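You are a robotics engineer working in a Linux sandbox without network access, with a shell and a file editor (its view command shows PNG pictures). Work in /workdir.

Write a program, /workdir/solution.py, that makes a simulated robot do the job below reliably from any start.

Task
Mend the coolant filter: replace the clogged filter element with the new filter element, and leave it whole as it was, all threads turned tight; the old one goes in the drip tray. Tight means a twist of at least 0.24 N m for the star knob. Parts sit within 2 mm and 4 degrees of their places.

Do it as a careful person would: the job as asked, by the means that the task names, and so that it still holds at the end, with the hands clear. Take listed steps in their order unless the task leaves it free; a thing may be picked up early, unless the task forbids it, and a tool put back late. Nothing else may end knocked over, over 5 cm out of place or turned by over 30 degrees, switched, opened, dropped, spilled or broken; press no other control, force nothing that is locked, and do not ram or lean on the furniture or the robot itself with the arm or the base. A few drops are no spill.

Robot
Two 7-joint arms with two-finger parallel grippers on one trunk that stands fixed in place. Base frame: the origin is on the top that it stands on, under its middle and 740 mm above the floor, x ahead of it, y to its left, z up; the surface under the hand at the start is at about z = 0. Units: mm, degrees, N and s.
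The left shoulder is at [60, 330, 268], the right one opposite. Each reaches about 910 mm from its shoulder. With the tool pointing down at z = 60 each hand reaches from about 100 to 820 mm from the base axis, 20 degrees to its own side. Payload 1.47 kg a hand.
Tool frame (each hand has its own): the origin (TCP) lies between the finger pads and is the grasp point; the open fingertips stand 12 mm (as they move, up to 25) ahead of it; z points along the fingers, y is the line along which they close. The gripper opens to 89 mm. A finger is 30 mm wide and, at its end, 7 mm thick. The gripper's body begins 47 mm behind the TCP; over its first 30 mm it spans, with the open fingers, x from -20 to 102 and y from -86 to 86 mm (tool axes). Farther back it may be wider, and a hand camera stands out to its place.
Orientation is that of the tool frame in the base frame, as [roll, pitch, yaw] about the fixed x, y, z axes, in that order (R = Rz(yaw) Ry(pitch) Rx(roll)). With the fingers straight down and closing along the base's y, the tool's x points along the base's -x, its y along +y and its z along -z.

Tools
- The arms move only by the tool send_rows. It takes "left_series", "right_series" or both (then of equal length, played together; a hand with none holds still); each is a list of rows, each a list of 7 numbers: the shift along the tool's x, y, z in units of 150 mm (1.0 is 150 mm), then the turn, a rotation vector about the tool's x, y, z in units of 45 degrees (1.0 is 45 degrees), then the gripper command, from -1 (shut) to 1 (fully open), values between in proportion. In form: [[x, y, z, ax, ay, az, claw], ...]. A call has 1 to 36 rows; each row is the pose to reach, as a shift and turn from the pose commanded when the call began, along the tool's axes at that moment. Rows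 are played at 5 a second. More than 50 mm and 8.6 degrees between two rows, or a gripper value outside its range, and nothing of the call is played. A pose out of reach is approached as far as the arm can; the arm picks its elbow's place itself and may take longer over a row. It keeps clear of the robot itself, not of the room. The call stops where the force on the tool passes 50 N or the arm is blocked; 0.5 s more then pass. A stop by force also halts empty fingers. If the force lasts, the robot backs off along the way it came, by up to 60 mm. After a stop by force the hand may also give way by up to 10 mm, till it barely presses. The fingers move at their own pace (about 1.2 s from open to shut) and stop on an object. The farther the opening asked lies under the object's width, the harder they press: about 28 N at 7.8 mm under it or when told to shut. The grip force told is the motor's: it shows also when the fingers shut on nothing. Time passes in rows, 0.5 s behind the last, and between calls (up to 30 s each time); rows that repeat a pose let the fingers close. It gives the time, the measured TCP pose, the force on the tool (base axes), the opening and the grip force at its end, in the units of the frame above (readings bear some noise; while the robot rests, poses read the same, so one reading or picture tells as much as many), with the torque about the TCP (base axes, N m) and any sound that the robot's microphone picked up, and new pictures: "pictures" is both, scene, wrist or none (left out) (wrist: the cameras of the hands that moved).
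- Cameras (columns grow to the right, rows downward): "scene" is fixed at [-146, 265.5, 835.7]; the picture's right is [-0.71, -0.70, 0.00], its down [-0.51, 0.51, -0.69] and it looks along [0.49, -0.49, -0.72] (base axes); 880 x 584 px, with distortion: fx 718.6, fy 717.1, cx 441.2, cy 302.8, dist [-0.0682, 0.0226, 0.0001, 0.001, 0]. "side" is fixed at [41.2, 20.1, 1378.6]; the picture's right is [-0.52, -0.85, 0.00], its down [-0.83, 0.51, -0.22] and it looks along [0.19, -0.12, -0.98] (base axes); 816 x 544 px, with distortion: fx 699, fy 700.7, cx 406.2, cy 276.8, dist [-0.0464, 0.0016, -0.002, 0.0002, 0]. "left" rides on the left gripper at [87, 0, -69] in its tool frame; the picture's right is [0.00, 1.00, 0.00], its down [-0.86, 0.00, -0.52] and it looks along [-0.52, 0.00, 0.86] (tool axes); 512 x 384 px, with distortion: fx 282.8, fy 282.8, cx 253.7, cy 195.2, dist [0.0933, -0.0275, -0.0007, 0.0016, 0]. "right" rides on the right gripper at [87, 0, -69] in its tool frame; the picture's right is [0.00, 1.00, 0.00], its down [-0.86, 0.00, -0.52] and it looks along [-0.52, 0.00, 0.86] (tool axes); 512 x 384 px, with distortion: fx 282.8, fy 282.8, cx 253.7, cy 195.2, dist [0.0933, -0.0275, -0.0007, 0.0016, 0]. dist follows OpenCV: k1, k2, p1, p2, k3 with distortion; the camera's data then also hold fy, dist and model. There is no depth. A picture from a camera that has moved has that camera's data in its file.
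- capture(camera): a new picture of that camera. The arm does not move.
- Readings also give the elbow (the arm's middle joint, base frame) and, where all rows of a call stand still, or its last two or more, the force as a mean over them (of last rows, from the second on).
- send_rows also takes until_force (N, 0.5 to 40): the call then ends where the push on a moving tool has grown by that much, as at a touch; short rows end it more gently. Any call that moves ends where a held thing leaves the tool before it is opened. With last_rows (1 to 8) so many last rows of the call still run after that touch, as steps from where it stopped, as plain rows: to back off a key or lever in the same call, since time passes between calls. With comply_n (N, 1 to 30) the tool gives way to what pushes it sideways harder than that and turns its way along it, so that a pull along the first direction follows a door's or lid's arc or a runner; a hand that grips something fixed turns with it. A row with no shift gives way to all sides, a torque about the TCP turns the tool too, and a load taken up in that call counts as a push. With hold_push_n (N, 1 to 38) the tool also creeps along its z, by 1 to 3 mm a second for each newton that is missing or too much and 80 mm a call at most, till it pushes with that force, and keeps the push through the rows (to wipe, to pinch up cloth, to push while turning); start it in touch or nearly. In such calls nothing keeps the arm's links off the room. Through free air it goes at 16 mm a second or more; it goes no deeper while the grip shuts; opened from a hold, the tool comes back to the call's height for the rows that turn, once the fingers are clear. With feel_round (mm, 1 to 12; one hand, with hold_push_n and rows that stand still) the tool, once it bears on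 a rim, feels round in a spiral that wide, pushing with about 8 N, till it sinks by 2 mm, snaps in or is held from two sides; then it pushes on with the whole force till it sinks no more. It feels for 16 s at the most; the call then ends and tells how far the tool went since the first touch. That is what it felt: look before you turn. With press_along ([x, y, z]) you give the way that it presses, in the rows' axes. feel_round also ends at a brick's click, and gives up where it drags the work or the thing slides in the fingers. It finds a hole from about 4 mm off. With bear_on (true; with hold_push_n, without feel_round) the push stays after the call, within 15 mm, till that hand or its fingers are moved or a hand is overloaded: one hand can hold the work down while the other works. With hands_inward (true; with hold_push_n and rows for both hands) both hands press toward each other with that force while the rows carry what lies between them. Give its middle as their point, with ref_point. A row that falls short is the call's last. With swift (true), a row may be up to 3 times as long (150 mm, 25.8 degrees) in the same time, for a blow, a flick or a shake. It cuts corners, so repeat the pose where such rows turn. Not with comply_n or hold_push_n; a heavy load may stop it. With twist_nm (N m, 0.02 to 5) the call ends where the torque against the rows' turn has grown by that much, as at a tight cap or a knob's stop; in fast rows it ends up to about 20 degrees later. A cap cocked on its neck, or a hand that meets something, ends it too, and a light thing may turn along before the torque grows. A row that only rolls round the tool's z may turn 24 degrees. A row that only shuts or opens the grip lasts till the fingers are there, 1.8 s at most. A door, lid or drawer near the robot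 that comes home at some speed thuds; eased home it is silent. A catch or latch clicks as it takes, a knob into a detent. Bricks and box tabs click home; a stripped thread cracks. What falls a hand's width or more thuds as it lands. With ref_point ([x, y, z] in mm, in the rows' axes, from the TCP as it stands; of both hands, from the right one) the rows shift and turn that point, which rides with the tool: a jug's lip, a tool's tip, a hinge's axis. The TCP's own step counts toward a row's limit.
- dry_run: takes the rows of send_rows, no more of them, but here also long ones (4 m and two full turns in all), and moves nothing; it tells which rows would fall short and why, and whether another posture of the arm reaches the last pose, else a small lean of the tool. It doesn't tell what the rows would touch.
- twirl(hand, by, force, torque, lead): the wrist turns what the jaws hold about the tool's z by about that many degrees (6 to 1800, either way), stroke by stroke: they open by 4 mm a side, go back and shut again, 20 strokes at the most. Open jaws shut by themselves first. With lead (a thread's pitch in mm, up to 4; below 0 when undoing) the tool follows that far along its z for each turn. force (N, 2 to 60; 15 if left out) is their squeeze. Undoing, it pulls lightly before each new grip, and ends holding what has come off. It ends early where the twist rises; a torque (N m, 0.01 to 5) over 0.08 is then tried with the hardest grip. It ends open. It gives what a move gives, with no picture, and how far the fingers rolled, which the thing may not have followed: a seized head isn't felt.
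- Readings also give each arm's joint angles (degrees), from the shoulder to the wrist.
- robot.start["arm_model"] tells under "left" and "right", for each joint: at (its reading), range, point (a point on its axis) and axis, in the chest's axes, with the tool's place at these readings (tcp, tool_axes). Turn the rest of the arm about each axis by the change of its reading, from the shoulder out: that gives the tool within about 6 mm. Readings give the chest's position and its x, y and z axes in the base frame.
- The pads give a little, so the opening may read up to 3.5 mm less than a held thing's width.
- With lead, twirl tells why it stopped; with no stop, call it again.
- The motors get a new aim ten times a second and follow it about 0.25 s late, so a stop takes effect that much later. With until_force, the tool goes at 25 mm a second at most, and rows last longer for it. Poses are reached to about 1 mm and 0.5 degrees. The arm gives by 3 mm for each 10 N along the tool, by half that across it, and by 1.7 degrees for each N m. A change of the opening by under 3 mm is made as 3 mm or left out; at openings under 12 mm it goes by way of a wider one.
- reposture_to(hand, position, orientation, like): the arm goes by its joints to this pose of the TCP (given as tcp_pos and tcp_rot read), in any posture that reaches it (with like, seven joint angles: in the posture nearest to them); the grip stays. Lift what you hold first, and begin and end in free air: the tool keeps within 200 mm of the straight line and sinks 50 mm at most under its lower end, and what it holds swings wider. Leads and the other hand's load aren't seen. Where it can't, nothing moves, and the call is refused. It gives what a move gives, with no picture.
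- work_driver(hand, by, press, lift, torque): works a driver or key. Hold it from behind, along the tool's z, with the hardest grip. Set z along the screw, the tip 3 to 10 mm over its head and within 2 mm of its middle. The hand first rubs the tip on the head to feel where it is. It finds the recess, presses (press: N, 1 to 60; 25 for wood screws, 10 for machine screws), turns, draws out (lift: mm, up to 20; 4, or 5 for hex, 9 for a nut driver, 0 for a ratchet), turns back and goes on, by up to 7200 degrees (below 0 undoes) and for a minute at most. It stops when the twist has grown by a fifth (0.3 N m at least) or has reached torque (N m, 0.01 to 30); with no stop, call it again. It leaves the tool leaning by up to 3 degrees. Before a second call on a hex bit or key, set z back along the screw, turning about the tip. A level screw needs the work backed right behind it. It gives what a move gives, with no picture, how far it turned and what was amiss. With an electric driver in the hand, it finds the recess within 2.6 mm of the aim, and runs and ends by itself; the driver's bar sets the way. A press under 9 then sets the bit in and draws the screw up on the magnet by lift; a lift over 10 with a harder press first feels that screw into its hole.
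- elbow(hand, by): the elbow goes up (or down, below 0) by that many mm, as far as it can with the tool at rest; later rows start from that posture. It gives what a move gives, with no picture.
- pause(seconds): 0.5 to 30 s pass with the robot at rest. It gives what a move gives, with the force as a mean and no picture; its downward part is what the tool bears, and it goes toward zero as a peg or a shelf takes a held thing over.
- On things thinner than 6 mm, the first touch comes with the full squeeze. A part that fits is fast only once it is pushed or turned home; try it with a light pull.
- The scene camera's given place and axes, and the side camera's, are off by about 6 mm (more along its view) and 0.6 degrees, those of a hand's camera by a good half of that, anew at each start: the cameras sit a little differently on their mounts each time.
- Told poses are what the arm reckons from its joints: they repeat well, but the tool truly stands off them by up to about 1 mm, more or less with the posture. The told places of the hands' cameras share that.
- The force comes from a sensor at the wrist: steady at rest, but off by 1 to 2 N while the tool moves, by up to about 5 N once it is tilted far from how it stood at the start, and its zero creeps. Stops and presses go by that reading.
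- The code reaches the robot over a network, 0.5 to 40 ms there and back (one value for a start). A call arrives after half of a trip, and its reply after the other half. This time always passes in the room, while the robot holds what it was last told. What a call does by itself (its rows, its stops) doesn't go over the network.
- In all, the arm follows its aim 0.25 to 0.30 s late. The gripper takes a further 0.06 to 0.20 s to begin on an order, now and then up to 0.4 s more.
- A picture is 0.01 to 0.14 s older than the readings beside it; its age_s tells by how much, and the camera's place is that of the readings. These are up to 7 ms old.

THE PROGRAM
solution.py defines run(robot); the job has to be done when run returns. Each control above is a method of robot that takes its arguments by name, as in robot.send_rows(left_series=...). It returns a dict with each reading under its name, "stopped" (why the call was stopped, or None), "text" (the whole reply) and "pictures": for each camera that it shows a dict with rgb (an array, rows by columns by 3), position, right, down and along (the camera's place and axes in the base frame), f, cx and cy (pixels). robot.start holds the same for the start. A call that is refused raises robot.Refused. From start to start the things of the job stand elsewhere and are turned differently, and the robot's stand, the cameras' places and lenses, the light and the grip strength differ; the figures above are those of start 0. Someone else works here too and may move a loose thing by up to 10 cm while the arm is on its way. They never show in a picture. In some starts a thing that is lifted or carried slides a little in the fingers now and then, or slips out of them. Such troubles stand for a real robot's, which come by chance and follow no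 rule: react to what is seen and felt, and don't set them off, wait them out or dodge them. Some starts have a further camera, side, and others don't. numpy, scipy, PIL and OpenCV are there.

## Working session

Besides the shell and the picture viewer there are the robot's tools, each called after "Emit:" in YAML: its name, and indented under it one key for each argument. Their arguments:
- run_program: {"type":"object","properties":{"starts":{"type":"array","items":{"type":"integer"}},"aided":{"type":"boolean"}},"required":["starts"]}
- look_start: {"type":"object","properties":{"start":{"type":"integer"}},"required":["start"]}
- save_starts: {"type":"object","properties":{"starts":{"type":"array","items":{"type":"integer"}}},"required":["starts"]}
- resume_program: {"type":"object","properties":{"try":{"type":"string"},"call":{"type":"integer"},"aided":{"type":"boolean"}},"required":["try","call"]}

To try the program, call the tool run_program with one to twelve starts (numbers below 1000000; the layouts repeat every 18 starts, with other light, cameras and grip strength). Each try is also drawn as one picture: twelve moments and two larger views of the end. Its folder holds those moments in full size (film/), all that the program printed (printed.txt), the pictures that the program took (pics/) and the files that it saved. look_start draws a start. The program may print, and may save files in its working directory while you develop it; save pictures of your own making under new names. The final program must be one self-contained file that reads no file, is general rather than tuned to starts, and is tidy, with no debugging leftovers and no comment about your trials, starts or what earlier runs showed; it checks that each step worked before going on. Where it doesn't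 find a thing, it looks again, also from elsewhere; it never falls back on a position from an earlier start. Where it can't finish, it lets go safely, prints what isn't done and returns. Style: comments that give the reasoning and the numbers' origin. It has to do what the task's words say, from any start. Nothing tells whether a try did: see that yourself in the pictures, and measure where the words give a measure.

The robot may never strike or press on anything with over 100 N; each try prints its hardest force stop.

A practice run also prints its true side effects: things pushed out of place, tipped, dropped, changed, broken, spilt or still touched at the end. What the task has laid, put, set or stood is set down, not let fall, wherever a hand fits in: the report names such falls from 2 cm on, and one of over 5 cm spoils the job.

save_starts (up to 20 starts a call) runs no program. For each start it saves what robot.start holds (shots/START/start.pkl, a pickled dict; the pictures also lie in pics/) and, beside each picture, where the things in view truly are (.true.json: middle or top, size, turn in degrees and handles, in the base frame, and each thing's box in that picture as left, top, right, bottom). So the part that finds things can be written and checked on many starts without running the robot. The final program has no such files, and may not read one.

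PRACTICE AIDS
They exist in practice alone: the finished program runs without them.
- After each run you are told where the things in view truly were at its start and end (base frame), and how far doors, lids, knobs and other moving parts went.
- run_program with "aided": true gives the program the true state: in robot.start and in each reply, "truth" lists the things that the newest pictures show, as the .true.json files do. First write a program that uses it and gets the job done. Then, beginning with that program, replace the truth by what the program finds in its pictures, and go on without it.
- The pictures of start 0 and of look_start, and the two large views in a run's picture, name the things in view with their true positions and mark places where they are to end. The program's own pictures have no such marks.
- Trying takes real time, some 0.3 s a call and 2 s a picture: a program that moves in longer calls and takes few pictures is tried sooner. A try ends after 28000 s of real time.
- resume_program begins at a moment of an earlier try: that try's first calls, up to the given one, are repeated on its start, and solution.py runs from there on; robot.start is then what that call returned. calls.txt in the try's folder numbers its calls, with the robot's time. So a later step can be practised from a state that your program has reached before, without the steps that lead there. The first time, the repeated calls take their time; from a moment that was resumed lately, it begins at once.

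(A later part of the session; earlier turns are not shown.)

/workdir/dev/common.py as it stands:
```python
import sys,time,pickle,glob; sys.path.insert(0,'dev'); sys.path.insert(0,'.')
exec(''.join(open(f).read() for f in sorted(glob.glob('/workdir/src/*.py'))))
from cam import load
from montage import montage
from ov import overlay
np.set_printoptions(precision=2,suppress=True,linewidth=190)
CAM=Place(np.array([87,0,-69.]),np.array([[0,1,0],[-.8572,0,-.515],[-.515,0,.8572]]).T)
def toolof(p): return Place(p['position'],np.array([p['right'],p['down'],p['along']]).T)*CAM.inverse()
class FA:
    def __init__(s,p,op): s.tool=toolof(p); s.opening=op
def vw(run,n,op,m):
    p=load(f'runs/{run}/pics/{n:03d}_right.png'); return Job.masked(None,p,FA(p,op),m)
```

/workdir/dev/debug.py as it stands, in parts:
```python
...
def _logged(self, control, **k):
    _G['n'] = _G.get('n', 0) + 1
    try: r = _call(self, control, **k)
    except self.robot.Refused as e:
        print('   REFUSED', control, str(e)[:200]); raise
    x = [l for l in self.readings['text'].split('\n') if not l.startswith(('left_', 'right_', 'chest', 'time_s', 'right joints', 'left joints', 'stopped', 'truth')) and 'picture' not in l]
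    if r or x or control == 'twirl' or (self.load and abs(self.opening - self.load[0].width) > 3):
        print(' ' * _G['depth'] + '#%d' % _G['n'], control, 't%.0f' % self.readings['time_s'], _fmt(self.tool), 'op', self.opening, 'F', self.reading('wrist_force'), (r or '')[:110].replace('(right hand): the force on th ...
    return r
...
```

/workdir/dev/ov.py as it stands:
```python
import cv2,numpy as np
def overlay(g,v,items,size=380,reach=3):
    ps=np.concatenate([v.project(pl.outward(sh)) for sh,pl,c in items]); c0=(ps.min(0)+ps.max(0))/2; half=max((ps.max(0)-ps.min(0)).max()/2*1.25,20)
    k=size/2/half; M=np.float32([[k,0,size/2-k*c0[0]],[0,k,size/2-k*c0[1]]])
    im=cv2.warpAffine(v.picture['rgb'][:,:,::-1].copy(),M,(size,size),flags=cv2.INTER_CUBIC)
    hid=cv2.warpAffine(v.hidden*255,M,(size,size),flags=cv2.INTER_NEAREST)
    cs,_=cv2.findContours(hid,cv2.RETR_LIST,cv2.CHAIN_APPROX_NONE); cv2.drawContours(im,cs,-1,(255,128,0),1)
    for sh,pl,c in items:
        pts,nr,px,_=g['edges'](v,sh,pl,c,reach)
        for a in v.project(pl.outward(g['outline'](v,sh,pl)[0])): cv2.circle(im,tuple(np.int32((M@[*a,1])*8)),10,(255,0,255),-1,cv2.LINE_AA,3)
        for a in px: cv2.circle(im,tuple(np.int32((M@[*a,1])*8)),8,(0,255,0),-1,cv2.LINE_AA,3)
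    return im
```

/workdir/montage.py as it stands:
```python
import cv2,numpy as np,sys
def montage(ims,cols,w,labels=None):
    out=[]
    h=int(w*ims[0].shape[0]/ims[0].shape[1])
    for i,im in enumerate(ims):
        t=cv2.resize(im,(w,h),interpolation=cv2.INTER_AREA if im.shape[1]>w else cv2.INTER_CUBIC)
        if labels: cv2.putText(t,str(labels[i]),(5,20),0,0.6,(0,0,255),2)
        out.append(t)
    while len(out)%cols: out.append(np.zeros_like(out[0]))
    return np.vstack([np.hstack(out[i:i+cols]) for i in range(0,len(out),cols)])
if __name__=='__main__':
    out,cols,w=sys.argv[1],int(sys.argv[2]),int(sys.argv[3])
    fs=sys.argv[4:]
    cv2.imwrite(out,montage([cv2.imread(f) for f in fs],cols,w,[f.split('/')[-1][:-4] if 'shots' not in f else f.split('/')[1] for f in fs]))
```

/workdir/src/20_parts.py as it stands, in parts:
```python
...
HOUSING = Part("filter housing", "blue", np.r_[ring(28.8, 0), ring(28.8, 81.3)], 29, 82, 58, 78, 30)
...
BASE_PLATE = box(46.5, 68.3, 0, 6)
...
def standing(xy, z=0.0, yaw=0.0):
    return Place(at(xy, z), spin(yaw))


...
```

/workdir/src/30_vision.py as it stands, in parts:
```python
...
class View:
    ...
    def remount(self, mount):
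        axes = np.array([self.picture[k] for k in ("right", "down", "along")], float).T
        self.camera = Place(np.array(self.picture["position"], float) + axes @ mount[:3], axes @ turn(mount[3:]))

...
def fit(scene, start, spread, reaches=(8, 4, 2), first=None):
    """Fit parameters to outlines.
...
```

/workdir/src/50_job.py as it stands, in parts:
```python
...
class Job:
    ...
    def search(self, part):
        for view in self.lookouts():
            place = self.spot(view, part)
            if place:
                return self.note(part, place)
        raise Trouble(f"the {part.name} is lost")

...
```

```bash
cd /workdir; sed -i "s/'stopped', 'truth'))/'stopped', 'truth', 'head pan'))/" dev/debug.py; for s in 1 3 4; do echo == $s; grep -v "head pan" runs/013_start$s/printed.txt | grep -E "survey =|calibrate =|reach_for|regard|lift|let_go|REFUSED|lower" | cut -c1-130; done
```

```text
== 1
survey = None P(216.1 138.0 0.0 y0 t0.0)P(462.5 -249.5 0.0 y0 t0.0)P(145.9 147.2 0.0 y0 t0.0)P(470.0 220.0 0.0 y8 t0.0)
calibrate = None P(228.9 141.9 0.0 y-0 t0.0)[1.79, -1.57, -1.57, 0.07, 0.14, 0.02]P(229.6 141.6 121.0 y60 t0.0)
 reach_for KNOB = True P(229.2 141.9 121.0 y60 t0.0) q[ 66  11   4 116  -1  53  11]
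  regard_load  = ([-0.8  0.2  0.5  1.1] 0.80) TRUEdiff [ 2.4 -0.7 -0.3] tilt 1
 lift KNOB = None P(-1.9 0.0 31.0 y1 t1.3) op 34.5
 regard_load  = ([ 2.  -1.1  0.7 -0.4] 0.93) TRUEdiff [ 1.5  0.3 -0.7] tilt 1
 lower P(240.9 -39.0 31.0 y61 t1.3) = -0.30 
 let_go = P(240.5 -39.3 -0.3 y60 t0.3) 
 reach_for COLLAR = True P(228.8 140.9 112.0 y0 t0.0) q[ 69  12   1 118   0  50 -10]
  regard_load  = ([-0.5 -0.   0.5  0.4] 0.66) TRUEdiff [-0.7  0.8 -0.5] tilt 0
 lift COLLAR = None P(0.0 -0.7 26.3 y80 t0.1) op 21.5
 regard_load  = ([-2.  -0.7  1.6  1. ] 0.86) TRUEdiff [-0.1  1.8  0. ] tilt 0
 lower P(330.4 -120.5 26.3 y40 t0.1) = -0.30 
 let_go = P(330.3 -119.6 -0.3 y-40 t0.4) 
 reach_for HOUSING = True P(229.2 141.6 30.0 y0 t0.0) q[ 68  15   3 119  -1  46  -9]
  regard_load  = ([ 1.5  0.3 -1.  -0.9] 0.79) TRUEdiff [-1.4  1.6  0. ] tilt 0
 lift HOUSING = None P(-0.1 -1.1 78.0 y80 t0.3) op 58.0
 regard_load  = ([-0.5 -0.6  0.1  0.1] 0.90) TRUEdiff [-0.9  1.5 -0.7] tilt 0
 lower P(330.7 -0.3 78.0 y60 t0.3) = -0.40 
 let_go = P(330.4 0.1 -0.4 y-20 t0.0) 
 reach_for PLATE = True P(228.7 140.6 92.0 y0 t0.0) q[ 70  13   0 119   0  48 -10]
  regard_load  = ([-1.2 -0.   1.7  0.5] 0.62) TRUEdiff [-0.4  0.6 -0. ] tilt 0
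 lift PLATE = None P(0.5 0.1 31.1 y80 t0.3) op 17.5
 regard_load  = ([-0.1 -1.4 -0.7  0.9] 0.86) TRUEdiff [1.  1.  0.2] tilt 0
 lower P(209.5 269.5 31.1 y40 t0.3) = 0.30 
 let_go = P(211.0 270.6 0.3 y-40 t0.3) 
 reach_for OLD = True P(228.7 141.1 36.0 y0 t0.0) q[ 67  16   4 120  -2  44  32]
  regard_load  = ([ 0.4  0.1 -0.7  1.5] 0.78) TRUEdiff [1.2 2.2 0. ] tilt 0
 lift OLD = None P(-0.6 -1.4 59.5 y40 t0.4) op 41.5
 regard_load  = ([-0.9  1.7  0.5  0.4] 0.73) TRUEdiff [ 1.2  0.7 -0.9] tilt 0
 lower P(462.9 -248.4 63.5 y140 t0.4) = -0.30 
 let_go = P(462.9 -249.4 3.7 y100 t0.0) 
 reach_for NEW = True P(151.9 149.0 0.0 y-0 t0.0) q[  76   18    3  124   -1   38 -100]
  regard_load  = ([-0.1 -0.1 -0.1 -0.8] 0.87) TRUEdiff [ 0.6 -1.6 -0. ] tilt 0
 lift NEW = None P(-0.3 0.8 59.7 y-180 t0.4) op 41.5
 regard_load  = ([ 1.4 -1.3 -0.1  0.5] 0.96) TRUEdiff [ 1.4 -0.1 -0.4] tilt 0
 lower P(228.2 142.8 95.7 y80 t0.4) = 47.20 
 lower P(229.2 141.3 95.7 y80 t0.4) = 31.00 
 lower P(229.0 139.8 95.7 y80 t0.4) = 0.00 
 let_go = P(230.0 140.0 36.0 y-101 t1.2) 
 reach_for PLATE = True P(209.2 271.2 0.0 y0 t0.0) q[ 60  45  20  89 -19  50  47]
  regard_load  = ([-0.2 -0.1 -0.   1.4] 0.94) TRUEdiff [1.4 2.  0. ] tilt 0
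 lift PLATE = None P(-0.0 -0.9 30.9 y40 t0.4) op 17.5
 regard_load  = ([ 0.1  0.1  0.8 -0.8] 0.94) TRUEdiff [-0.   1.3  0. ] tilt 0
 lower P(229.6 141.8 122.9 y80 t0.4) = 34.80 
 lower P(229.3 140.4 122.9 y80 t0.4) = -0.30 
 let_go = P(228.7 140.3 91.7 y40 t0.4) 
 reach_for HOUSING = True P(330.1 0.4 0.0 y-20 t0.0) q[ 55   6  -4 137   1  37 -10]
  regard_load  = ([ 1.1  0.1 -0.7 -0.7] 0.96) TRUEdiff [-1.3  1.6  0. ] tilt 0
 lift HOUSING = None P(-0.8 -1.2 78.9 y80 t0.1) op 58.0
 regard_load  = ([-0.   0.6 -0.1  0.2] 0.92) TRUEdiff [-1.1  1.8 -0.2] tilt 0
 lower P(230.1 142.4 108.9 y80 t0.1) = -0.10 
 let_go = P(228.9 142.0 29.9 y0 t0.1) 
 reach_for COLLAR = True P(330.0 -119.0 0.0 y0 t0.0) q[ 38   2   0 155  -1  23  -2]
  regard_load  = ([-0.7  0.1  0.6  0.5] 0.82) TRUEdiff [-1.1  1.8 -0.5] tilt 0
 lift COLLAR = None P(-0.9 -1.2 27.6 y40 t0.3) op 21.5
 regard_load  = ([-1.2  0.1  1.6  0.1] 0.90) TRUEdiff [0.2 2.  0.1] tilt 0
 lower P(230.3 142.1 139.6 y60 t0.3) = 15.30 
 lower P(229.6 141.4 139.6 y60 t0.3) = 0.30 
 let_go = P(228.3 141.3 112.3 y20 t0.1) 
 reach_for KNOB = True P(241.7 -35.9 0.0 y61 t0.0) q[ 29   2  29 155  -2  24  -1]
  regard_load  = ([-1.2  0.   0.7  0.8] 0.59) TRUEdiff [-1.7  0.8  0. ] tilt 0
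 lift KNOB = None P(-0.0 -0.9 30.4 y1 t0.1) op 34.5
 regard_load  = ([ 0.2 -0.1 -0.  -0.3] 0.98) TRUEdiff [-0.9  1.1  0.6] tilt 0
 lower P(229.7 141.5 158.4 y61 t0.1) = 0.30 
== 3
survey = None P(227.5 132.7 0.0 y0 t0.0)P(617.6 -201.7 0.0 y16 t0.0)P(326.3 84.2 0.0 y0 t0.0)P(555.0 135.0 0.0 y-14 t0.0)
calibrate = None P(229.7 137.6 0.0 y-0 t0.0)[-0.56, 1.45, 3.28, -0.28, -0.19, -0.2]P(230.3 137.6 121.0 y60 t0.0)
 reach_for KNOB = True P(229.9 138.1 121.0 y60 t0.0) q[ 65  10   6 117  -1  53  11]
  regard_load  = ([-1.3  0.6  1.2  0.7] 0.84) TRUEdiff [-2.2  1.4 -0.1] tilt 1
 lift KNOB = None P(1.1 -0.6 31.0 y1 t0.7) op 34.4
 regard_load  = ([-2.2  0.2 -0.7  0.9] 0.98) TRUEdiff [-0.5  0.9  0.8] tilt 1
 lower P(259.9 -51.6 31.0 y61 t0.7) = 0.40 
 let_go = P(260.3 -49.4 0.4 y60 t0.0) 
 reach_for COLLAR = True P(229.5 137.0 112.0 y0 t0.0) q[ 70  11   0 119   0  50 -10]
  regard_load  = ([-0.5  0.   0.5  0.8] 0.66) TRUEdiff [ 3.4 -0.2 -0.5] tilt 0
 lift COLLAR = None P(-0.0 -0.2 26.7 y80 t0.1) op 21.6
 regard_load  = ([-0.4  0.4 -0.   0.6] 0.88) TRUEdiff [ 2.4 -0.3 -0.7] tilt 0
 lower P(360.1 209.9 26.7 y60 t0.1) = -0.10 
 let_go = P(360.2 210.5 -0.1 y-20 t0.1) 
 reach_for HOUSING = True P(230.2 137.7 30.0 y0 t0.0) q[ 66  14   4 120  -2  46  -9]
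  regard_load  = ([ 1.3  0.1 -0.6 -1. ] 0.81) TRUEdiff [ 2.6 -0.2 -0. ] tilt 0
 lift HOUSING = None P(-0.3 -0.1 78.0 y80 t0.1) op 58.0
 regard_load  = ([0.4 0.9 0.  0.2] 0.94) TRUEdiff [ 2.7  0.1 -0.1] tilt 0
 lower P(380.4 -199.8 78.0 y20 t0.1) = 0.10 
 let_go = P(379.9 -199.8 0.1 y-60 t0.0) 
 reach_for PLATE = True P(229.5 136.6 92.0 y0 t0.0) q[ 71  12  -1 120   0  48 -10]
  regard_load  = ([-0.5 -0.   0.6  0.4] 0.67) TRUEdiff [ 3.3 -0.4  0. ] tilt 0
 lift PLATE = None P(0.5 0.0 30.9 y80 t0.0) op 17.6
 regard_load  = ([-0.1  0.6  0.2  0.8] 0.95) TRUEdiff [ 2.6 -0.6  0.2] tilt 0
 lower P(209.6 269.7 30.9 y40 t0.0) = -0.10 
 let_go = P(210.1 270.4 -0.1 y-40 t0.1) 
 reach_for OLD = True P(229.6 137.2 36.0 y0 t0.0) q[ 68  16   2 121  -1  44 -10]
  regard_load  = ([ 0.4  0.  -0.4  0.8] 0.80) TRUEdiff [ 3.7 -0.   0. ] tilt 0
 lift OLD = None P(-1.1 -0.2 59.2 y80 t0.1) op 41.5
 regard_load  = ([-0.1  0.6  0.6  0.1] 0.92) TRUEdiff [3.8 0.8 0.3] tilt 0
 lower P(618.4 -200.9 63.2 y60 t0.1) = 0.20 
 let_go = P(618.5 -201.4 4.2 y-20 t0.0) 
 reach_for NEW = True P(325.4 97.5 0.0 y0 t0.0) q[ 55  20   3 120  -2  39  39]
  regard_load  = ([ 0.3 -0.1 -0.4 -0.5] 0.97) TRUEdiff [ 1.9 -1.9 -0. ] tilt 0
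 lift NEW = None P(0.2 0.8 59.6 y20 t0.3) op 41.5
 regard_load  = ([-0.6 -1.1  0.2 -0. ] 0.95) TRUEdiff [ 3.  -1.4  0.1] tilt 0
 lower P(229.0 137.9 95.6 y80 t0.3) = 1.80 
 lower P(229.6 136.1 95.6 y80 t0.3) = -0.30 
 let_go = P(230.4 137.8 35.7 y61 t1.7) 
 reach_for PLATE = True P(211.0 270.3 0.0 y0 t0.0) q[ 60  44  21  89 -19  50  47]
  regard_load  = ([-0.6  0.   0.4  1.8] 0.91) TRUEdiff [ 1.9 -1.4  0. ] tilt 0
 lift PLATE = None P(-0.1 0.6 31.7 y40 t0.4) op 17.6
 regard_load  = ([-0.4 -0.8  0.7 -0.8] 0.91) TRUEdiff [ 3.2 -0.5 -0.1] tilt 0
 lower P(229.3 137.7 123.7 y80 t0.4) = 0.00 
 let_go = P(229.9 137.3 92.0 y40 t0.3) 
 reach_for HOUSING = True P(381.1 -200.1 0.0 y-60 t0.0) q[ 21  -7   1 153   0  34   2]
  regard_load  = ([ 0.6  0.  -0.3 -0.4] 0.81) TRUEdiff [ 1.6 -1.3 -0. ] tilt 0
 lift HOUSING = None P(-0.4 0.8 77.8 y80 t0.1) op 58.0
 regard_load  = ([-0.3 -1.2 -0.  -0.4] 0.91) TRUEdiff [ 1.8 -1.4 -0. ] tilt 0
 lower P(228.9 138.3 107.8 y80 t0.1) = 0.00 
 let_go = P(230.6 138.2 30.0 y-0 t0.2) 
 reach_for COLLAR = True P(360.3 210.0 0.0 y-0 t0.0) q[61 43  0 90  1 47  0]
  regard_load  = ([-0.7 -0.   0.7  0.6] 0.83) TRUEdiff [ 3.  -1.1 -0.5] tilt 0
 lift COLLAR = None P(0.0 0.4 26.6 y60 t0.2) op 21.6
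 regard_load  = ([-0.3 -0.1  0.5 -0.4] 0.90) TRUEdiff [ 2.9 -0.3 -0.1] tilt 0
 lower P(229.4 137.7 138.6 y60 t0.2) = 15.10 
 lower P(229.2 137.1 138.6 y60 t0.2) = -0.50 
 let_go = P(229.6 137.0 111.5 y-0 t0.1) 
 reach_for KNOB = True P(260.0 -51.8 0.0 y2 t0.0) q[ 24   1  30 156  -2  23  -6]
  regard_load  = ([-1.4  0.   0.8  1.2] 0.58) TRUEdiff [ 2.7 -0.6  0. ] tilt 0
 lift KNOB = None P(-1.2 0.4 30.6 y61 t0.4) op 34.4
 regard_load  = ([ 0.4 -0.3 -0.4 -0.4] 0.93) TRUEdiff [ 2.  -1.4 -0.3] tilt 0
 lower P(229.8 138.7 158.6 y61 t0.4) = -0.20 
== 4
survey = None P(175.4 189.1 0.0 y0 t0.0)P(440.6 -236.8 0.0 y-2 t0.0)P(331.1 114.7 0.0 y0 t0.0)P(515.0 245.0 0.0 y4 t0.0)
calibrate = None P(179.3 190.7 0.0 y-0 t0.0)[-2.23, -0.51, 3.46, -0.52, 0.01, 0.04]P(179.9 190.5 121.0 y-0 t0.0)
 reach_for KNOB = True P(179.1 191.3 121.0 y0 t0.0) q[ 76  17   2 109   0  54  17]
  regard_load  = ([-0.7  0.2  0.3  1.1] 0.64) TRUEdiff [ 0.8 -0.9 -0.9] tilt 1
 lift KNOB = None P(-1.4 0.9 31.0 y0 t1.0) op 34.3
 regard_load  = ([-0.1 -2.5  0.1 -0.3] 0.93) TRUEdiff [ 0.9 -0.4 -0.7] tilt 1
 lower P(229.9 -8.9 31.0 y60 t1.0) = -0.50 
 let_go = P(230.5 -9.3 -0.5 y60 t0.1) 
 reach_for COLLAR = True P(178.8 190.2 112.0 y0 t0.0) q[ 75  18   2 109  -1  53  -2]
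  regard_load  = ([-0.5  0.1  0.6 -0.3] 0.58) TRUEdiff [ 0.6  2.2 -0.5] tilt 0
 lift COLLAR = None P(-0.4 -1.9 26.6 y80 t0.4) op 21.6
 regard_load  = ([-1.7  0.2  1.1  0.9] 0.86) TRUEdiff [ 0.5  2.  -0.3] tilt 0
 lower P(321.8 229.6 26.6 y60 t0.4) = 0.00 
 let_go = P(320.4 230.2 0.0 y-20 t0.2) 
 reach_for HOUSING = True P(178.5 190.7 30.0 y0 t0.0) q[ 74  20   3 111  -2  49  -1]
  regard_load  = ([ 1.1 -0.  -0.5 -0.8] 0.79) TRUEdiff [-0.1  1.6  0. ] tilt 0
 lift HOUSING = None P(0.3 -1.7 78.4 y80 t0.4) op 58.0
 regard_load  = ([-1.5 -0.3  0.1  0.7] 0.95) TRUEdiff [0.2 1.4 0.1] tilt 0
 lower P(330.8 -81.0 78.4 y40 t0.4) = -0.20 
 let_go = P(330.7 -79.6 -0.2 y-40 t0.0) 
 reach_for PLATE = True P(178.6 189.7 92.0 y0 t0.0) q[ 74  19   3 111  -1  50  -2]
  regard_load  = ([-0.4 -0.1  0.2  1.4] 0.57) TRUEdiff [0.6 1.3 0. ] tilt 0
 lift PLATE = None P(0.3 -1.0 30.6 y80 t0.2) op 17.7
 regard_load  = ([-1.2 -0.4  0.4  0.5] 0.89) TRUEdiff [1.  0.7 0.4] tilt 0
 lower P(500.3 -80.9 30.6 y40 t0.2) = -0.20 
 let_go = P(500.1 -79.9 -0.2 y-40 t0.4) 
 reach_for OLD = True P(178.6 189.7 36.0 y0 t0.0) q[ 74  22   4 112  -2  47  -2]
  regard_load  = ([-0.5  0.1 -0.2  2.1] 0.77) TRUEdiff [ 1.   1.5 -0. ] tilt 0
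 lift OLD = None P(-0.4 -1.4 60.7 y80 t0.3) op 41.7
 regard_load  = ([-1.3 -0.3  0.  -0.3] 0.93) TRUEdiff [ 1.   0.8 -0.2] tilt 0
 lower P(442.0 -237.5 64.7 y40 t0.3) = -0.20 
 let_go = P(440.9 -237.1 3.8 y-40 t0.1) 
 reach_for NEW = True P(336.1 109.3 0.0 y-0 t0.0) q[ 57  23   1 117   0  40  -2]
  regard_load  = ([-0.6  0.   0.5 -0.8] 0.95) TRUEdiff [1.3 1.3 0. ] tilt 0
 lift NEW = None P(-1.0 -1.4 59.9 y60 t0.1) op 41.7
 regard_load  = ([ 0.8 -0.  -0.   0.1] 0.94) TRUEdiff [1.3 1.7 0.2] tilt 0
 lower P(180.9 191.3 95.9 y80 t0.1) = 46.10 
 lower P(179.9 188.6 95.9 y80 t0.1) = 0.40 
 let_go = P(178.8 189.8 36.4 y20 t1.1) 
 reach_for PLATE = True P(499.5 -80.1 0.0 y-0 t0.0) q[ 29  24   1 121  -1  35  -9]
  regard_load  = ([-0.7 -0.1  0.6  1.7] 0.94) TRUEdiff [1.  0.5 0. ] tilt 0
 lift PLATE = None P(0.2 -1.3 31.6 y40 t0.4) op 17.7
 regard_load  = ([ 0.1 -0.4  0.6 -1. ] 0.91) TRUEdiff [ 1.2  0.5 -0.7] tilt 0
 lower P(180.3 190.3 123.6 y80 t0.4) = 35.00 
 lower P(180.2 189.0 123.6 y80 t0.4) = -0.10 
 let_go = P(179.1 189.6 91.9 y40 t0.4) 
 reach_for HOUSING = True P(330.4 -79.4 0.0 y0 t0.0) q[ 41  -3   2 149   0  34   2]
  regard_load  = ([ 0.5 -0.  -0.3 -0.3] 0.89) TRUEdiff [ 0.5  2.  -0. ] tilt 0
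 lift HOUSING = None P(-0.2 -1.2 78.2 y40 t0.2) op 58.0
 regard_load  = ([ 1.  -0.1 -0.3 -0.3] 0.90) TRUEdiff [ 0.5  1.2 -0.1] tilt 0
 lower P(180.8 190.6 108.2 y80 t0.2) = -0.10 
 let_go = P(179.0 190.0 29.9 y40 t0.2) 
 reach_for COLLAR = True P(320.5 229.7 0.0 y-20 t0.0) q[65 42  0 90  0 47  4]
  regard_load  = ([-0.8  0.1  0.4  1.4] 0.86) TRUEdiff [ 0.7  1.7 -0.5] tilt 0
 lift COLLAR = None P(0.2 -1.5 27.4 y80 t0.3) op 21.6
 regard_load  = ([-0.8 -0.   1.4 -1.7] 0.85) TRUEdiff [ 1.   1.8 -0.4] tilt 0
 lower P(180.7 190.4 139.4 y80 t0.3) = 14.90 
 lower P(180.7 188.8 139.4 y80 t0.3) = -0.20 
 let_go = P(179.2 189.2 111.8 y-0 t0.2) 
 reach_for KNOB = True P(229.0 -6.9 0.0 y-0 t0.0) q[ 34   5  28 151  -6  25   7]
  regard_load  = ([-0.7 -0.   0.3  0.7] 0.50) TRUEdiff [-0.1  2.   0. ] tilt 0
 lift KNOB = None P(-1.3 -1.4 31.1 y60 t0.1) op 34.3
 regard_load  = ([ 0.4 -0.   0.5 -0.4] 0.93) TRUEdiff [0.5 0.9 0.1] tilt 0
 lower P(180.9 191.7 159.1 y80 t0.1) = -0.20 
```

View /workdir/runs/013_start4/film.png

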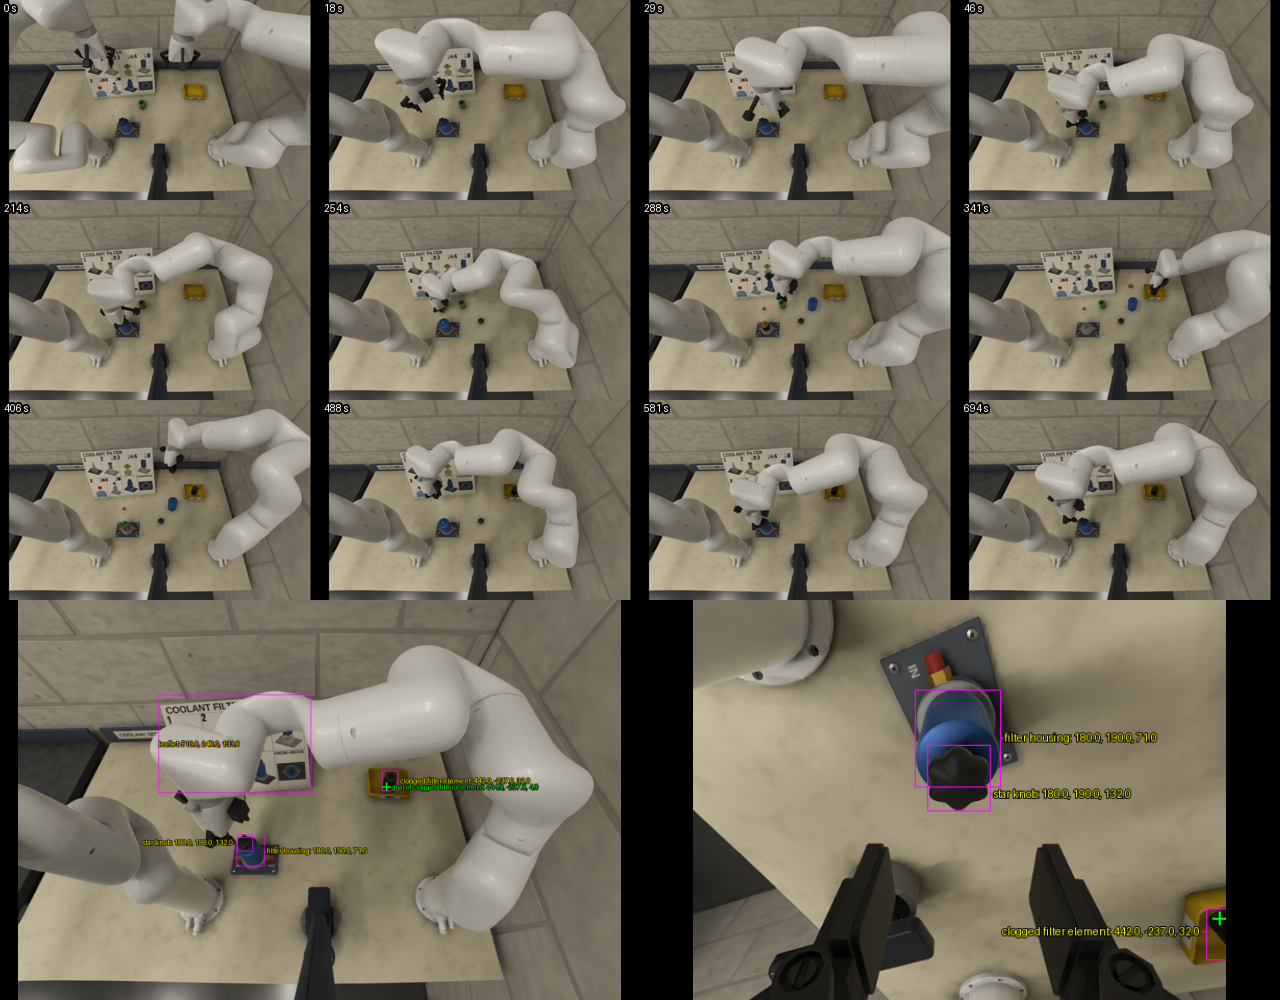

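```bash
cd /workdir; cat dev/t_cal.py; ls runs/013_start3/pics | head -40; cat dev/cam.py
```

```text
exec(open('dev/common.py').read())
R='012_start0'; m=np.array([3.23,0,0.64,0.1,0.46,0.12])
for n in (6,17,34,61): t=toolof(load(f'runs/{R}/pics/{n:03d}_right.png')); print(t.pos,Rotation.from_matrix(t.rot).as_euler('xyz',True))
def inhand(m):
  ims=[]
  for n,part,op,z in ((51,KNOB,34.4,31),(65,COLLAR,21.7,28),(70,COLLAR,21.7,28),(84,HOUSING,57.7,78.5),(89,HOUSING,57.7,78.5),(103,PLATE,17.7,31.1),(107,PLATE,17.7,31.1),(164,PLATE,17.7,31.1),(121,OLD,41.9,60.1),(126,OLD,41.9,60.1),(141,NEW,41.5,60.6),(145,NEW,41.5,60.6)):
    v=vw(R,n,op,m); t=toolof(v.picture)
    pl=lambda x: t*Place(np.array([x[0],x[1],z+x[2]]),turn([180,0,0])@turn([0,x[3],0]))
    x,q=fit(lambda x:[(v,part.shape,pl(x),part.colour)],np.zeros(4),np.array([3,3,.01,.01]))
    x2,q2=fit(lambda x:[(v,part.shape,pl(x),part.colour)],np.zeros(4),np.array([3,3,3,.01]))
    x3,q3=fit(lambda x:[(v,part.shape,pl(x),part.colour)],np.zeros(4),np.array([3,3,3,5]))
    print(n,part.name[:10].ljust(10),x[:2],round(q,2),x2[:3],round(q2,2),x3,round(q3,2), pl(x).pos)
    ims.append(overlay(globals(),v,[(part.shape,pl(x),part.colour)],size=320))
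  cv2.imwrite('v/a.png',montage(ims,6,320))
inhand(m)
views=[vw(R,n,89,m) for n in (6,10,14,17,21,25,28)]; tools=[toolof(v.picture) for v in views]
def scene(x):
    out=[]
    for v,t in zip(views,tools):
        v.remount(x[3:9]); T=Place(t.pos,turn([x[9],x[10],0]))*Place(-t.pos,np.eye(3)); v.camera=T*v.camera
        out+=[(v,HOUSING.shape,standing(x[:2],30+x[11]),'blue'),(v,BASE_PLATE,standing(x[:2],x[11],x[2]),'slate'),(v,KNOB.shape,standing(x[:2],121+x[11],x[2]),'dark')]
    return out
for tl,dz in ((.001,.001),(.4,.001),(.4,1)):
    x,q=fit(scene,[181,-10,0]+[0]*9,np.array([20,20,10,3,3,3,.35,.35,.35,tl,tl,dz]),first=np.r_[181,-10,0,m,0,0,0]); print(x,q)
000_left.json
000_left.png
000_right.json
000_right.png
000_scene.json
000_scene.png
000_side.json
000_side.png
007_right.json
007_right.png
010_right.json
010_right.png
014_right.json
014_right.png
017_right.json
017_right.png
021_right.json
021_right.png
025_right.json
025_right.png
029_right.json
029_right.png
035_right.json
035_right.png
046_right.json
046_right.png
050_right.json
050_right.png
060_right.json
060_right.png
064_right.json
064_right.png
069_right.json
069_right.png
079_right.json
079_right.png
083_right.json
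083_right.png
088_right.json
088_right.png
import numpy as np, cv2, json, pickle, glob
def load(f):
    d=json.load(open(f[:-3]+'json')); d={k:(np.array(v,float) if isinstance(v,list) else v) for k,v in d.items()}
    d['rgb']=cv2.imread(f)[:,:,::-1].copy(); return d
def proj(p,P):
    P=np.asarray(P,float)-p['position']; z=P@p['along']; x=P@p['right']/z; y=P@p['down']/z
    k1,k2,p1,p2,k3=p.get('dist',[0]*5); r2=x*x+y*y; g=1+r2*(k1+r2*(k2+r2*k3))
    return np.stack([p['cx']+p['f']*(x*g+2*p1*x*y+p2*(r2+2*x*x)),p['cy']+p.get('fy',p['f'])*(y*g+p1*(r2+2*y*y)+2*p2*x*y)],-1),z,r2
def truth(s):
    T={}
    for f in glob.glob(f'shots/{s}/pics/*.true.json'):
        for o in json.load(open(f))['things']: T[o['name']]=o
    return T
```

```bash
cd /workdir; cat > dev/t_cal2.py <<'E'
exec(open('dev/common.py').read())
import re
T={0:(180,-10),1:(230,140),2:(230,140),3:(230,140),4:(180,190),5:(230,140)}
for s in range(6):
    R=f'013_start{s}'
    log=open(f'runs/{R}/printed.txt').read()
    tw=np.array([[float(a),float(b)] for a,b in re.findall(r'twirl t\d+ P\((\S+) (\S+)',log)][:3])
    m=np.array(eval(re.search(r'calibrate = None P\(.*?\)(\[.*?\])',log).group(1)))
    xy=np.array([float(a) for a in re.search(r'calibrate = None P\((\S+) (\S+)',log).groups()])
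    ns=sorted(int(f.split('/')[-1][:3]) for f in glob.glob(f'runs/{R}/pics/*_right.png'))[1:8]
    views=[vw(R,n,89,m) for n in ns]; tools=[toolof(v.picture) for v in views]
    print(s,'yaws',[round(t.yaw) for t in tools],'twirl',tw.mean(0),'cal',xy,m)
    def scene(x):
        out=[]
        for v,t in zip(views,tools):
            v.remount(x[3:9])
            out+=[(v,HOUSING.shape,standing(x[:2],30),'blue'),(v,BASE_PLATE,standing(x[:2],0,x[2]),'slate')]
        return out
    x,q=fit(scene,[*tw.mean(0),0]+[0]*6,np.array([.01,.01,10,3,3,3,.35,.35,.35]),first=np.r_[xy,0,m]); print('   refit',x,round(q,2))
    # per view position with the refit mount
    print('   ',[ (lambda r:(r[0]-T[s]).round(1).tolist())(fit(lambda y:[(v,HOUSING.shape,standing(y,30),'blue')],x[:2],np.array([5,5]))) for v in views])
    if s==3: cv2.imwrite('v/a.png',montage([overlay(globals(),v,[(HOUSING.shape,standing(x[:2],30),'blue'),(BASE_PLATE,standing(x[:2],0,x[2]),'slate')]) for v in views],4,380))
E
python3 dev/t_cal2.py
```

```text
0 yaws [-9, 69, 149, 179, 94, 44, -41] twirl [178.9  -10.37] cal [181.1  -9.9] [ 3.27 -0.01  0.54  0.09  0.44  0.12]
   refit [178.91 -10.37  -1.33   3.04  -0.69  -0.08  -0.19   0.02   1.32] 0.37
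    [[1.0, 0.8], [0.4, -0.2], [1.1, -0.7], [0.8, -0.8], [-0.1, -0.1], [-0.4, 1.0], [0.7, 1.4]]
1 yaws [-8, 70, 150, -180, 95, 45, -40] twirl [229.27 140.23] cal [228.9 141.9] [ 1.79 -1.57 -1.57  0.07  0.14  0.02]
   refit [229.27 140.24  -1.05   3.21  -1.21  -1.72  -0.    -0.11   0.37] 0.43
    [[-1.7, 1.4], [-1.0, 1.2], [-0.4, 1.9], [-0.6, 2.4], [-0.4, 1.6], [-1.4, 1.1], [-2.3, 1.9]]
2 yaws [-10, 70, 150, 179, 95, 45, -40] twirl [230.33 139.7 ] cal [230.1 140.3] [-1.68  0.82  5.53  0.1  -0.07 -0.05]
   refit [230.33 139.71   0.11  -2.07   0.68   5.97   0.04   0.14  -0.45] 0.67
    [[0.0, 0.3], [0.1, -0.0], [-0.0, 0.3], [0.0, 0.6], [0.3, 0.3], [-0.0, -0.1], [-0.5, 0.8]]
3 yaws [-10, 69, 149, 180, 95, 44, -40] twirl [230.3  138.93] cal [229.7 137.6] [-0.56  1.45  3.28 -0.28 -0.19 -0.2 ]
   refit [230.3  138.92  -1.81   1.48   1.23   1.16  -0.33  -0.9    1.22] 0.52
    [[0.9, -2.9], [0.5, -1.6], [-1.1, -1.5], [-1.0, -1.8], [-0.2, -1.4], [0.3, -1.5], [-0.1, -2.3]]
4 yaws [-3, 76, 156, -174, 101, 51, -34] twirl [180.07 190.23] cal [179.3 190.7] [-2.23 -0.51  3.46 -0.52  0.01  0.04]
   refit [180.06 190.24  -0.13  -1.87   0.11   4.47  -0.42   0.04  -0.01] 0.64
    [[-0.6, 0.2], [-0.3, 0.3], [-0.7, 0.9], [-0.6, 1.3], [-0.1, 0.3], [-0.8, -0.0], [-1.7, 0.8]]
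5 yaws [-10, 69, 149, 180, 95, 45, -40] twirl [230.43 139.93] cal [230.2 138. ] [ 1.61  3.14 -1.43 -0.14  0.38  0.18]
   refit [230.43 139.92  -1.3    2.8    1.97  -0.48  -0.2   -0.08   0.96] 0.39
    [[0.9, -2.0], [0.7, -1.3], [-0.4, -1.6], [-0.8, -1.9], [0.1, -1.2], [0.7, -1.5], [0.2, -1.7]]
```

View /workdir/v/a.png

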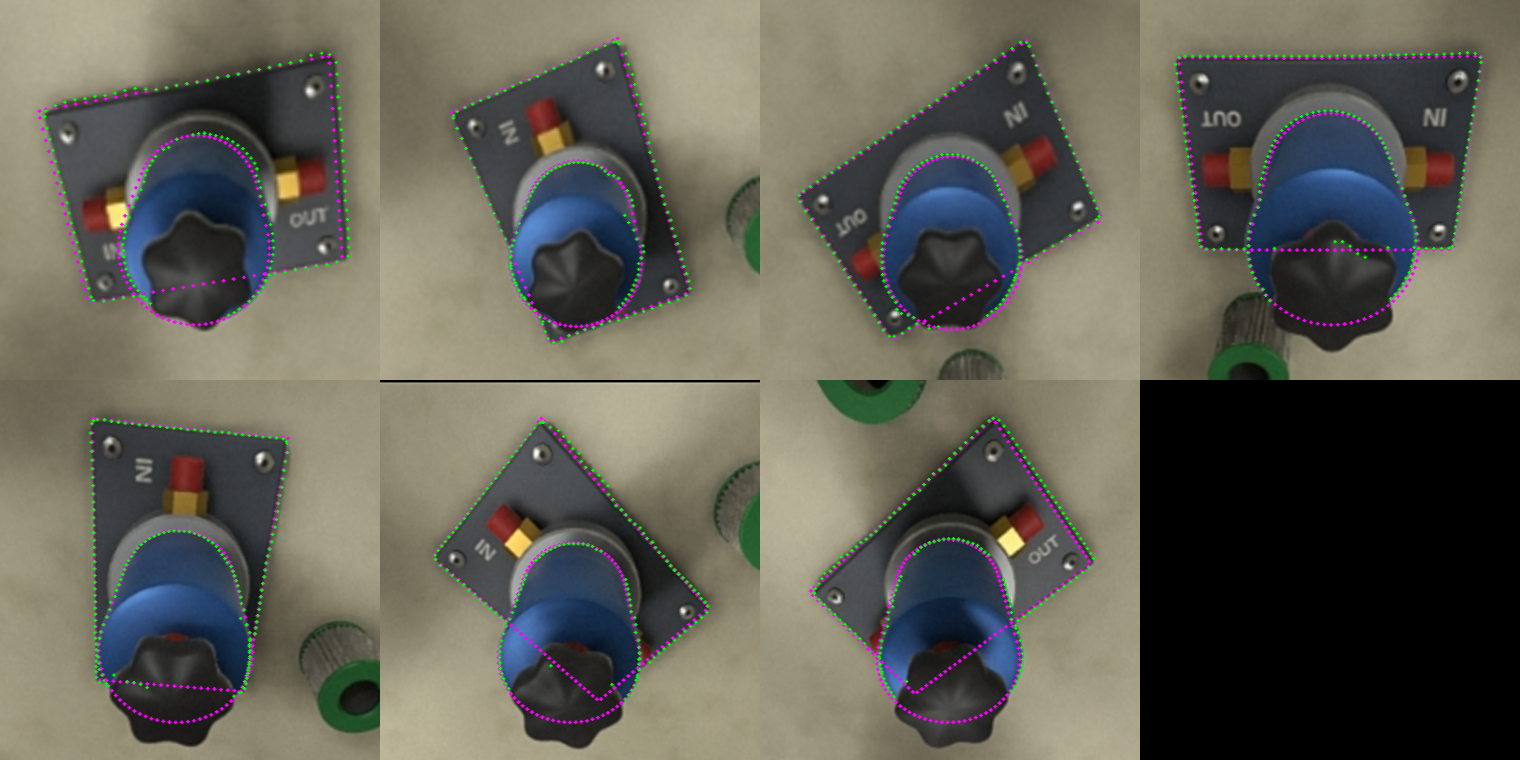

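```bash
cd /workdir; cat dev/t_plan.py; python3 dev/t_plan.py 2 5 2>&1 | tail -50
```

```text
import sys,time,pickle; sys.path.insert(0,'dev')
import glob
exec(''.join(open(f).read() for f in sorted(glob.glob('src/[1-4]*.py'))))
from cam import truth
np.set_printoptions(precision=0,suppress=True,linewidth=190)
class R: pass
for s in map(int,sys.argv[1:]):
    d=pickle.load(open(f'shots/{s}/start.pkl','rb')); T=truth(s); t=time.time()
    rb=R(); rb.start=d; rd=dict(d)
    a,l=Arm(rb,'right',rd),Arm(rb,'left',rd); room=Room([a,l])
    F=np.array(T['filter housing']['centre'][:2]); by=T['filter housing']['yaw']+90
    N=np.array(T['new filter element']['centre'][:2]); Tr=np.array(T['tray']['top'][:2])
    room.leaflet=standing(T['leaflet']['centre'][:2],0,T['leaflet']['yaw']+90)
    room.vouch(room.leaflet.outward(box(97,210,0,1))); room.vouch(standing(Tr,0,T['tray']['yaw']+90).outward(TRAY))
    room.posts={'f':(F,30,143),'n':(N,21,56),'t':(Tr,85,30)}
    bench=standing(F,0,by)
    def wall(arm,q,op=60):
        c,r=arm.body(np.atleast_2d(q),op,None); p=bench.inward(c)
        return round(float(np.minimum(490-p[...,0]-r,665+p[...,1]-r).min()))
    # left
    tools=[Place(at(l.base+r*unit(az),z),downward(az+y)) for az in range(-90,136,15) for r in (260,340,420) for z in (400,540) for y in (0,120)]
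    q,ok=l.solve(tools,[l.seed(t_,0) for t_ in tools])
    c,r=l.body(q,89,None)
    work=np.array([at(a.base+(F-a.base)*k,z) for k in (1,0.8) for z in (200,300,400,500,600)])
    far=(np.linalg.norm(c[:,:,None]-work,axis=-1).min(2)-r)
    g,sc=room.judge(l,q,89,None)
    score=np.where(ok&(g>0),sc+np.minimum(far.min(1),120)*15+np.minimum(far.min(1),200),-1e9); i=score.argmax()
    if len(sys.argv)==2:
        for j in range(len(q)): print(round(bearing(tools[j].xy-l.base)),round(np.linalg.norm(tools[j].xy-l.base)),tools[j].pos[2],ok[j],q[j],round(g[j]),round(sc[j]),round(far[j].min()),far[j].argmin())
    rt=room.routes(l,q[i])
    print(s,'left az',round(bearing(tools[i].xy-l.base)),round(np.linalg.norm(tools[i].xy-l.base)),tools[i].pos[2],'far',round(far[i].min()),'wall',wall(l,rt[0],89),end=' | ')
    rd['left_joint angles']=q[i]
    for name,xy,z,rise,op,ig in (('f',F,96,150,62,'f'),('n',N,60,140,62,'n'),('f',F,96,150,62,'f'),('t',Tr,64,140,62,'t'),('f',F,108,150,80,'f')):
        try:
            tools=[Place(at(xy,z),downward(y,ln)) for ln in (0,) for y in range(0,360,20)]
            try: tool,qh=room.choose(a,tools,rise,op,None,ig)
            except Trouble:
                az=bearing(xy-a.base)
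                tools=[Place(at(xy,z),downward(y,ln)) for ln in (10,-10,20,-20) for y in range(0,360,20)]
                tool,qh=room.choose(a,tools,rise,op,None,ig,bonus=-np.repeat([10,10,20,20],18)); print('LEAN',end=' ')
            rd['right_opening']=op
            rt=room.routes(a,qh); ql,_=a.solve([tool],[qh])
            print(name,'y',round(wrap(tool.yaw-bearing(xy-a.base))),'sw',round(qh[2]),'g',round(room.judge(a,np.r_[ql,qh[None]],op,None,ig)[0].min()),round(room.judge(a,rt[0],op,None)[0].min()),'w',wall(a,rt[0]),end=' | ')
            rd['right_joint angles']=qh
        except Exception as e: print(name,'FAIL',repr(e),end=' | ')
    print(round(time.time()-t,1))
2 left az 0 340 540.0 far 144 wall 135 | f y 10 sw 0 g 79 83 w 45 | n y 4 sw 0 g 38 58 w 99 | f y 10 sw 0 g 79 58 w 99 | t y 108 sw 0 g 146 79 w 72 | f y 10 sw 0 g 78 86 w 72 | 1.0
5 left az 0 340 540.0 far 144 wall 231 | f y 10 sw 0 g 89 83 w 63 | n y -23 sw 25 g 46 73 w 79 | f y 10 sw 0 g 89 73 w 81 | t y 104 sw 0 g 41 34 w 73 | f y 10 sw 0 g 86 34 w 73 | 0.9
```

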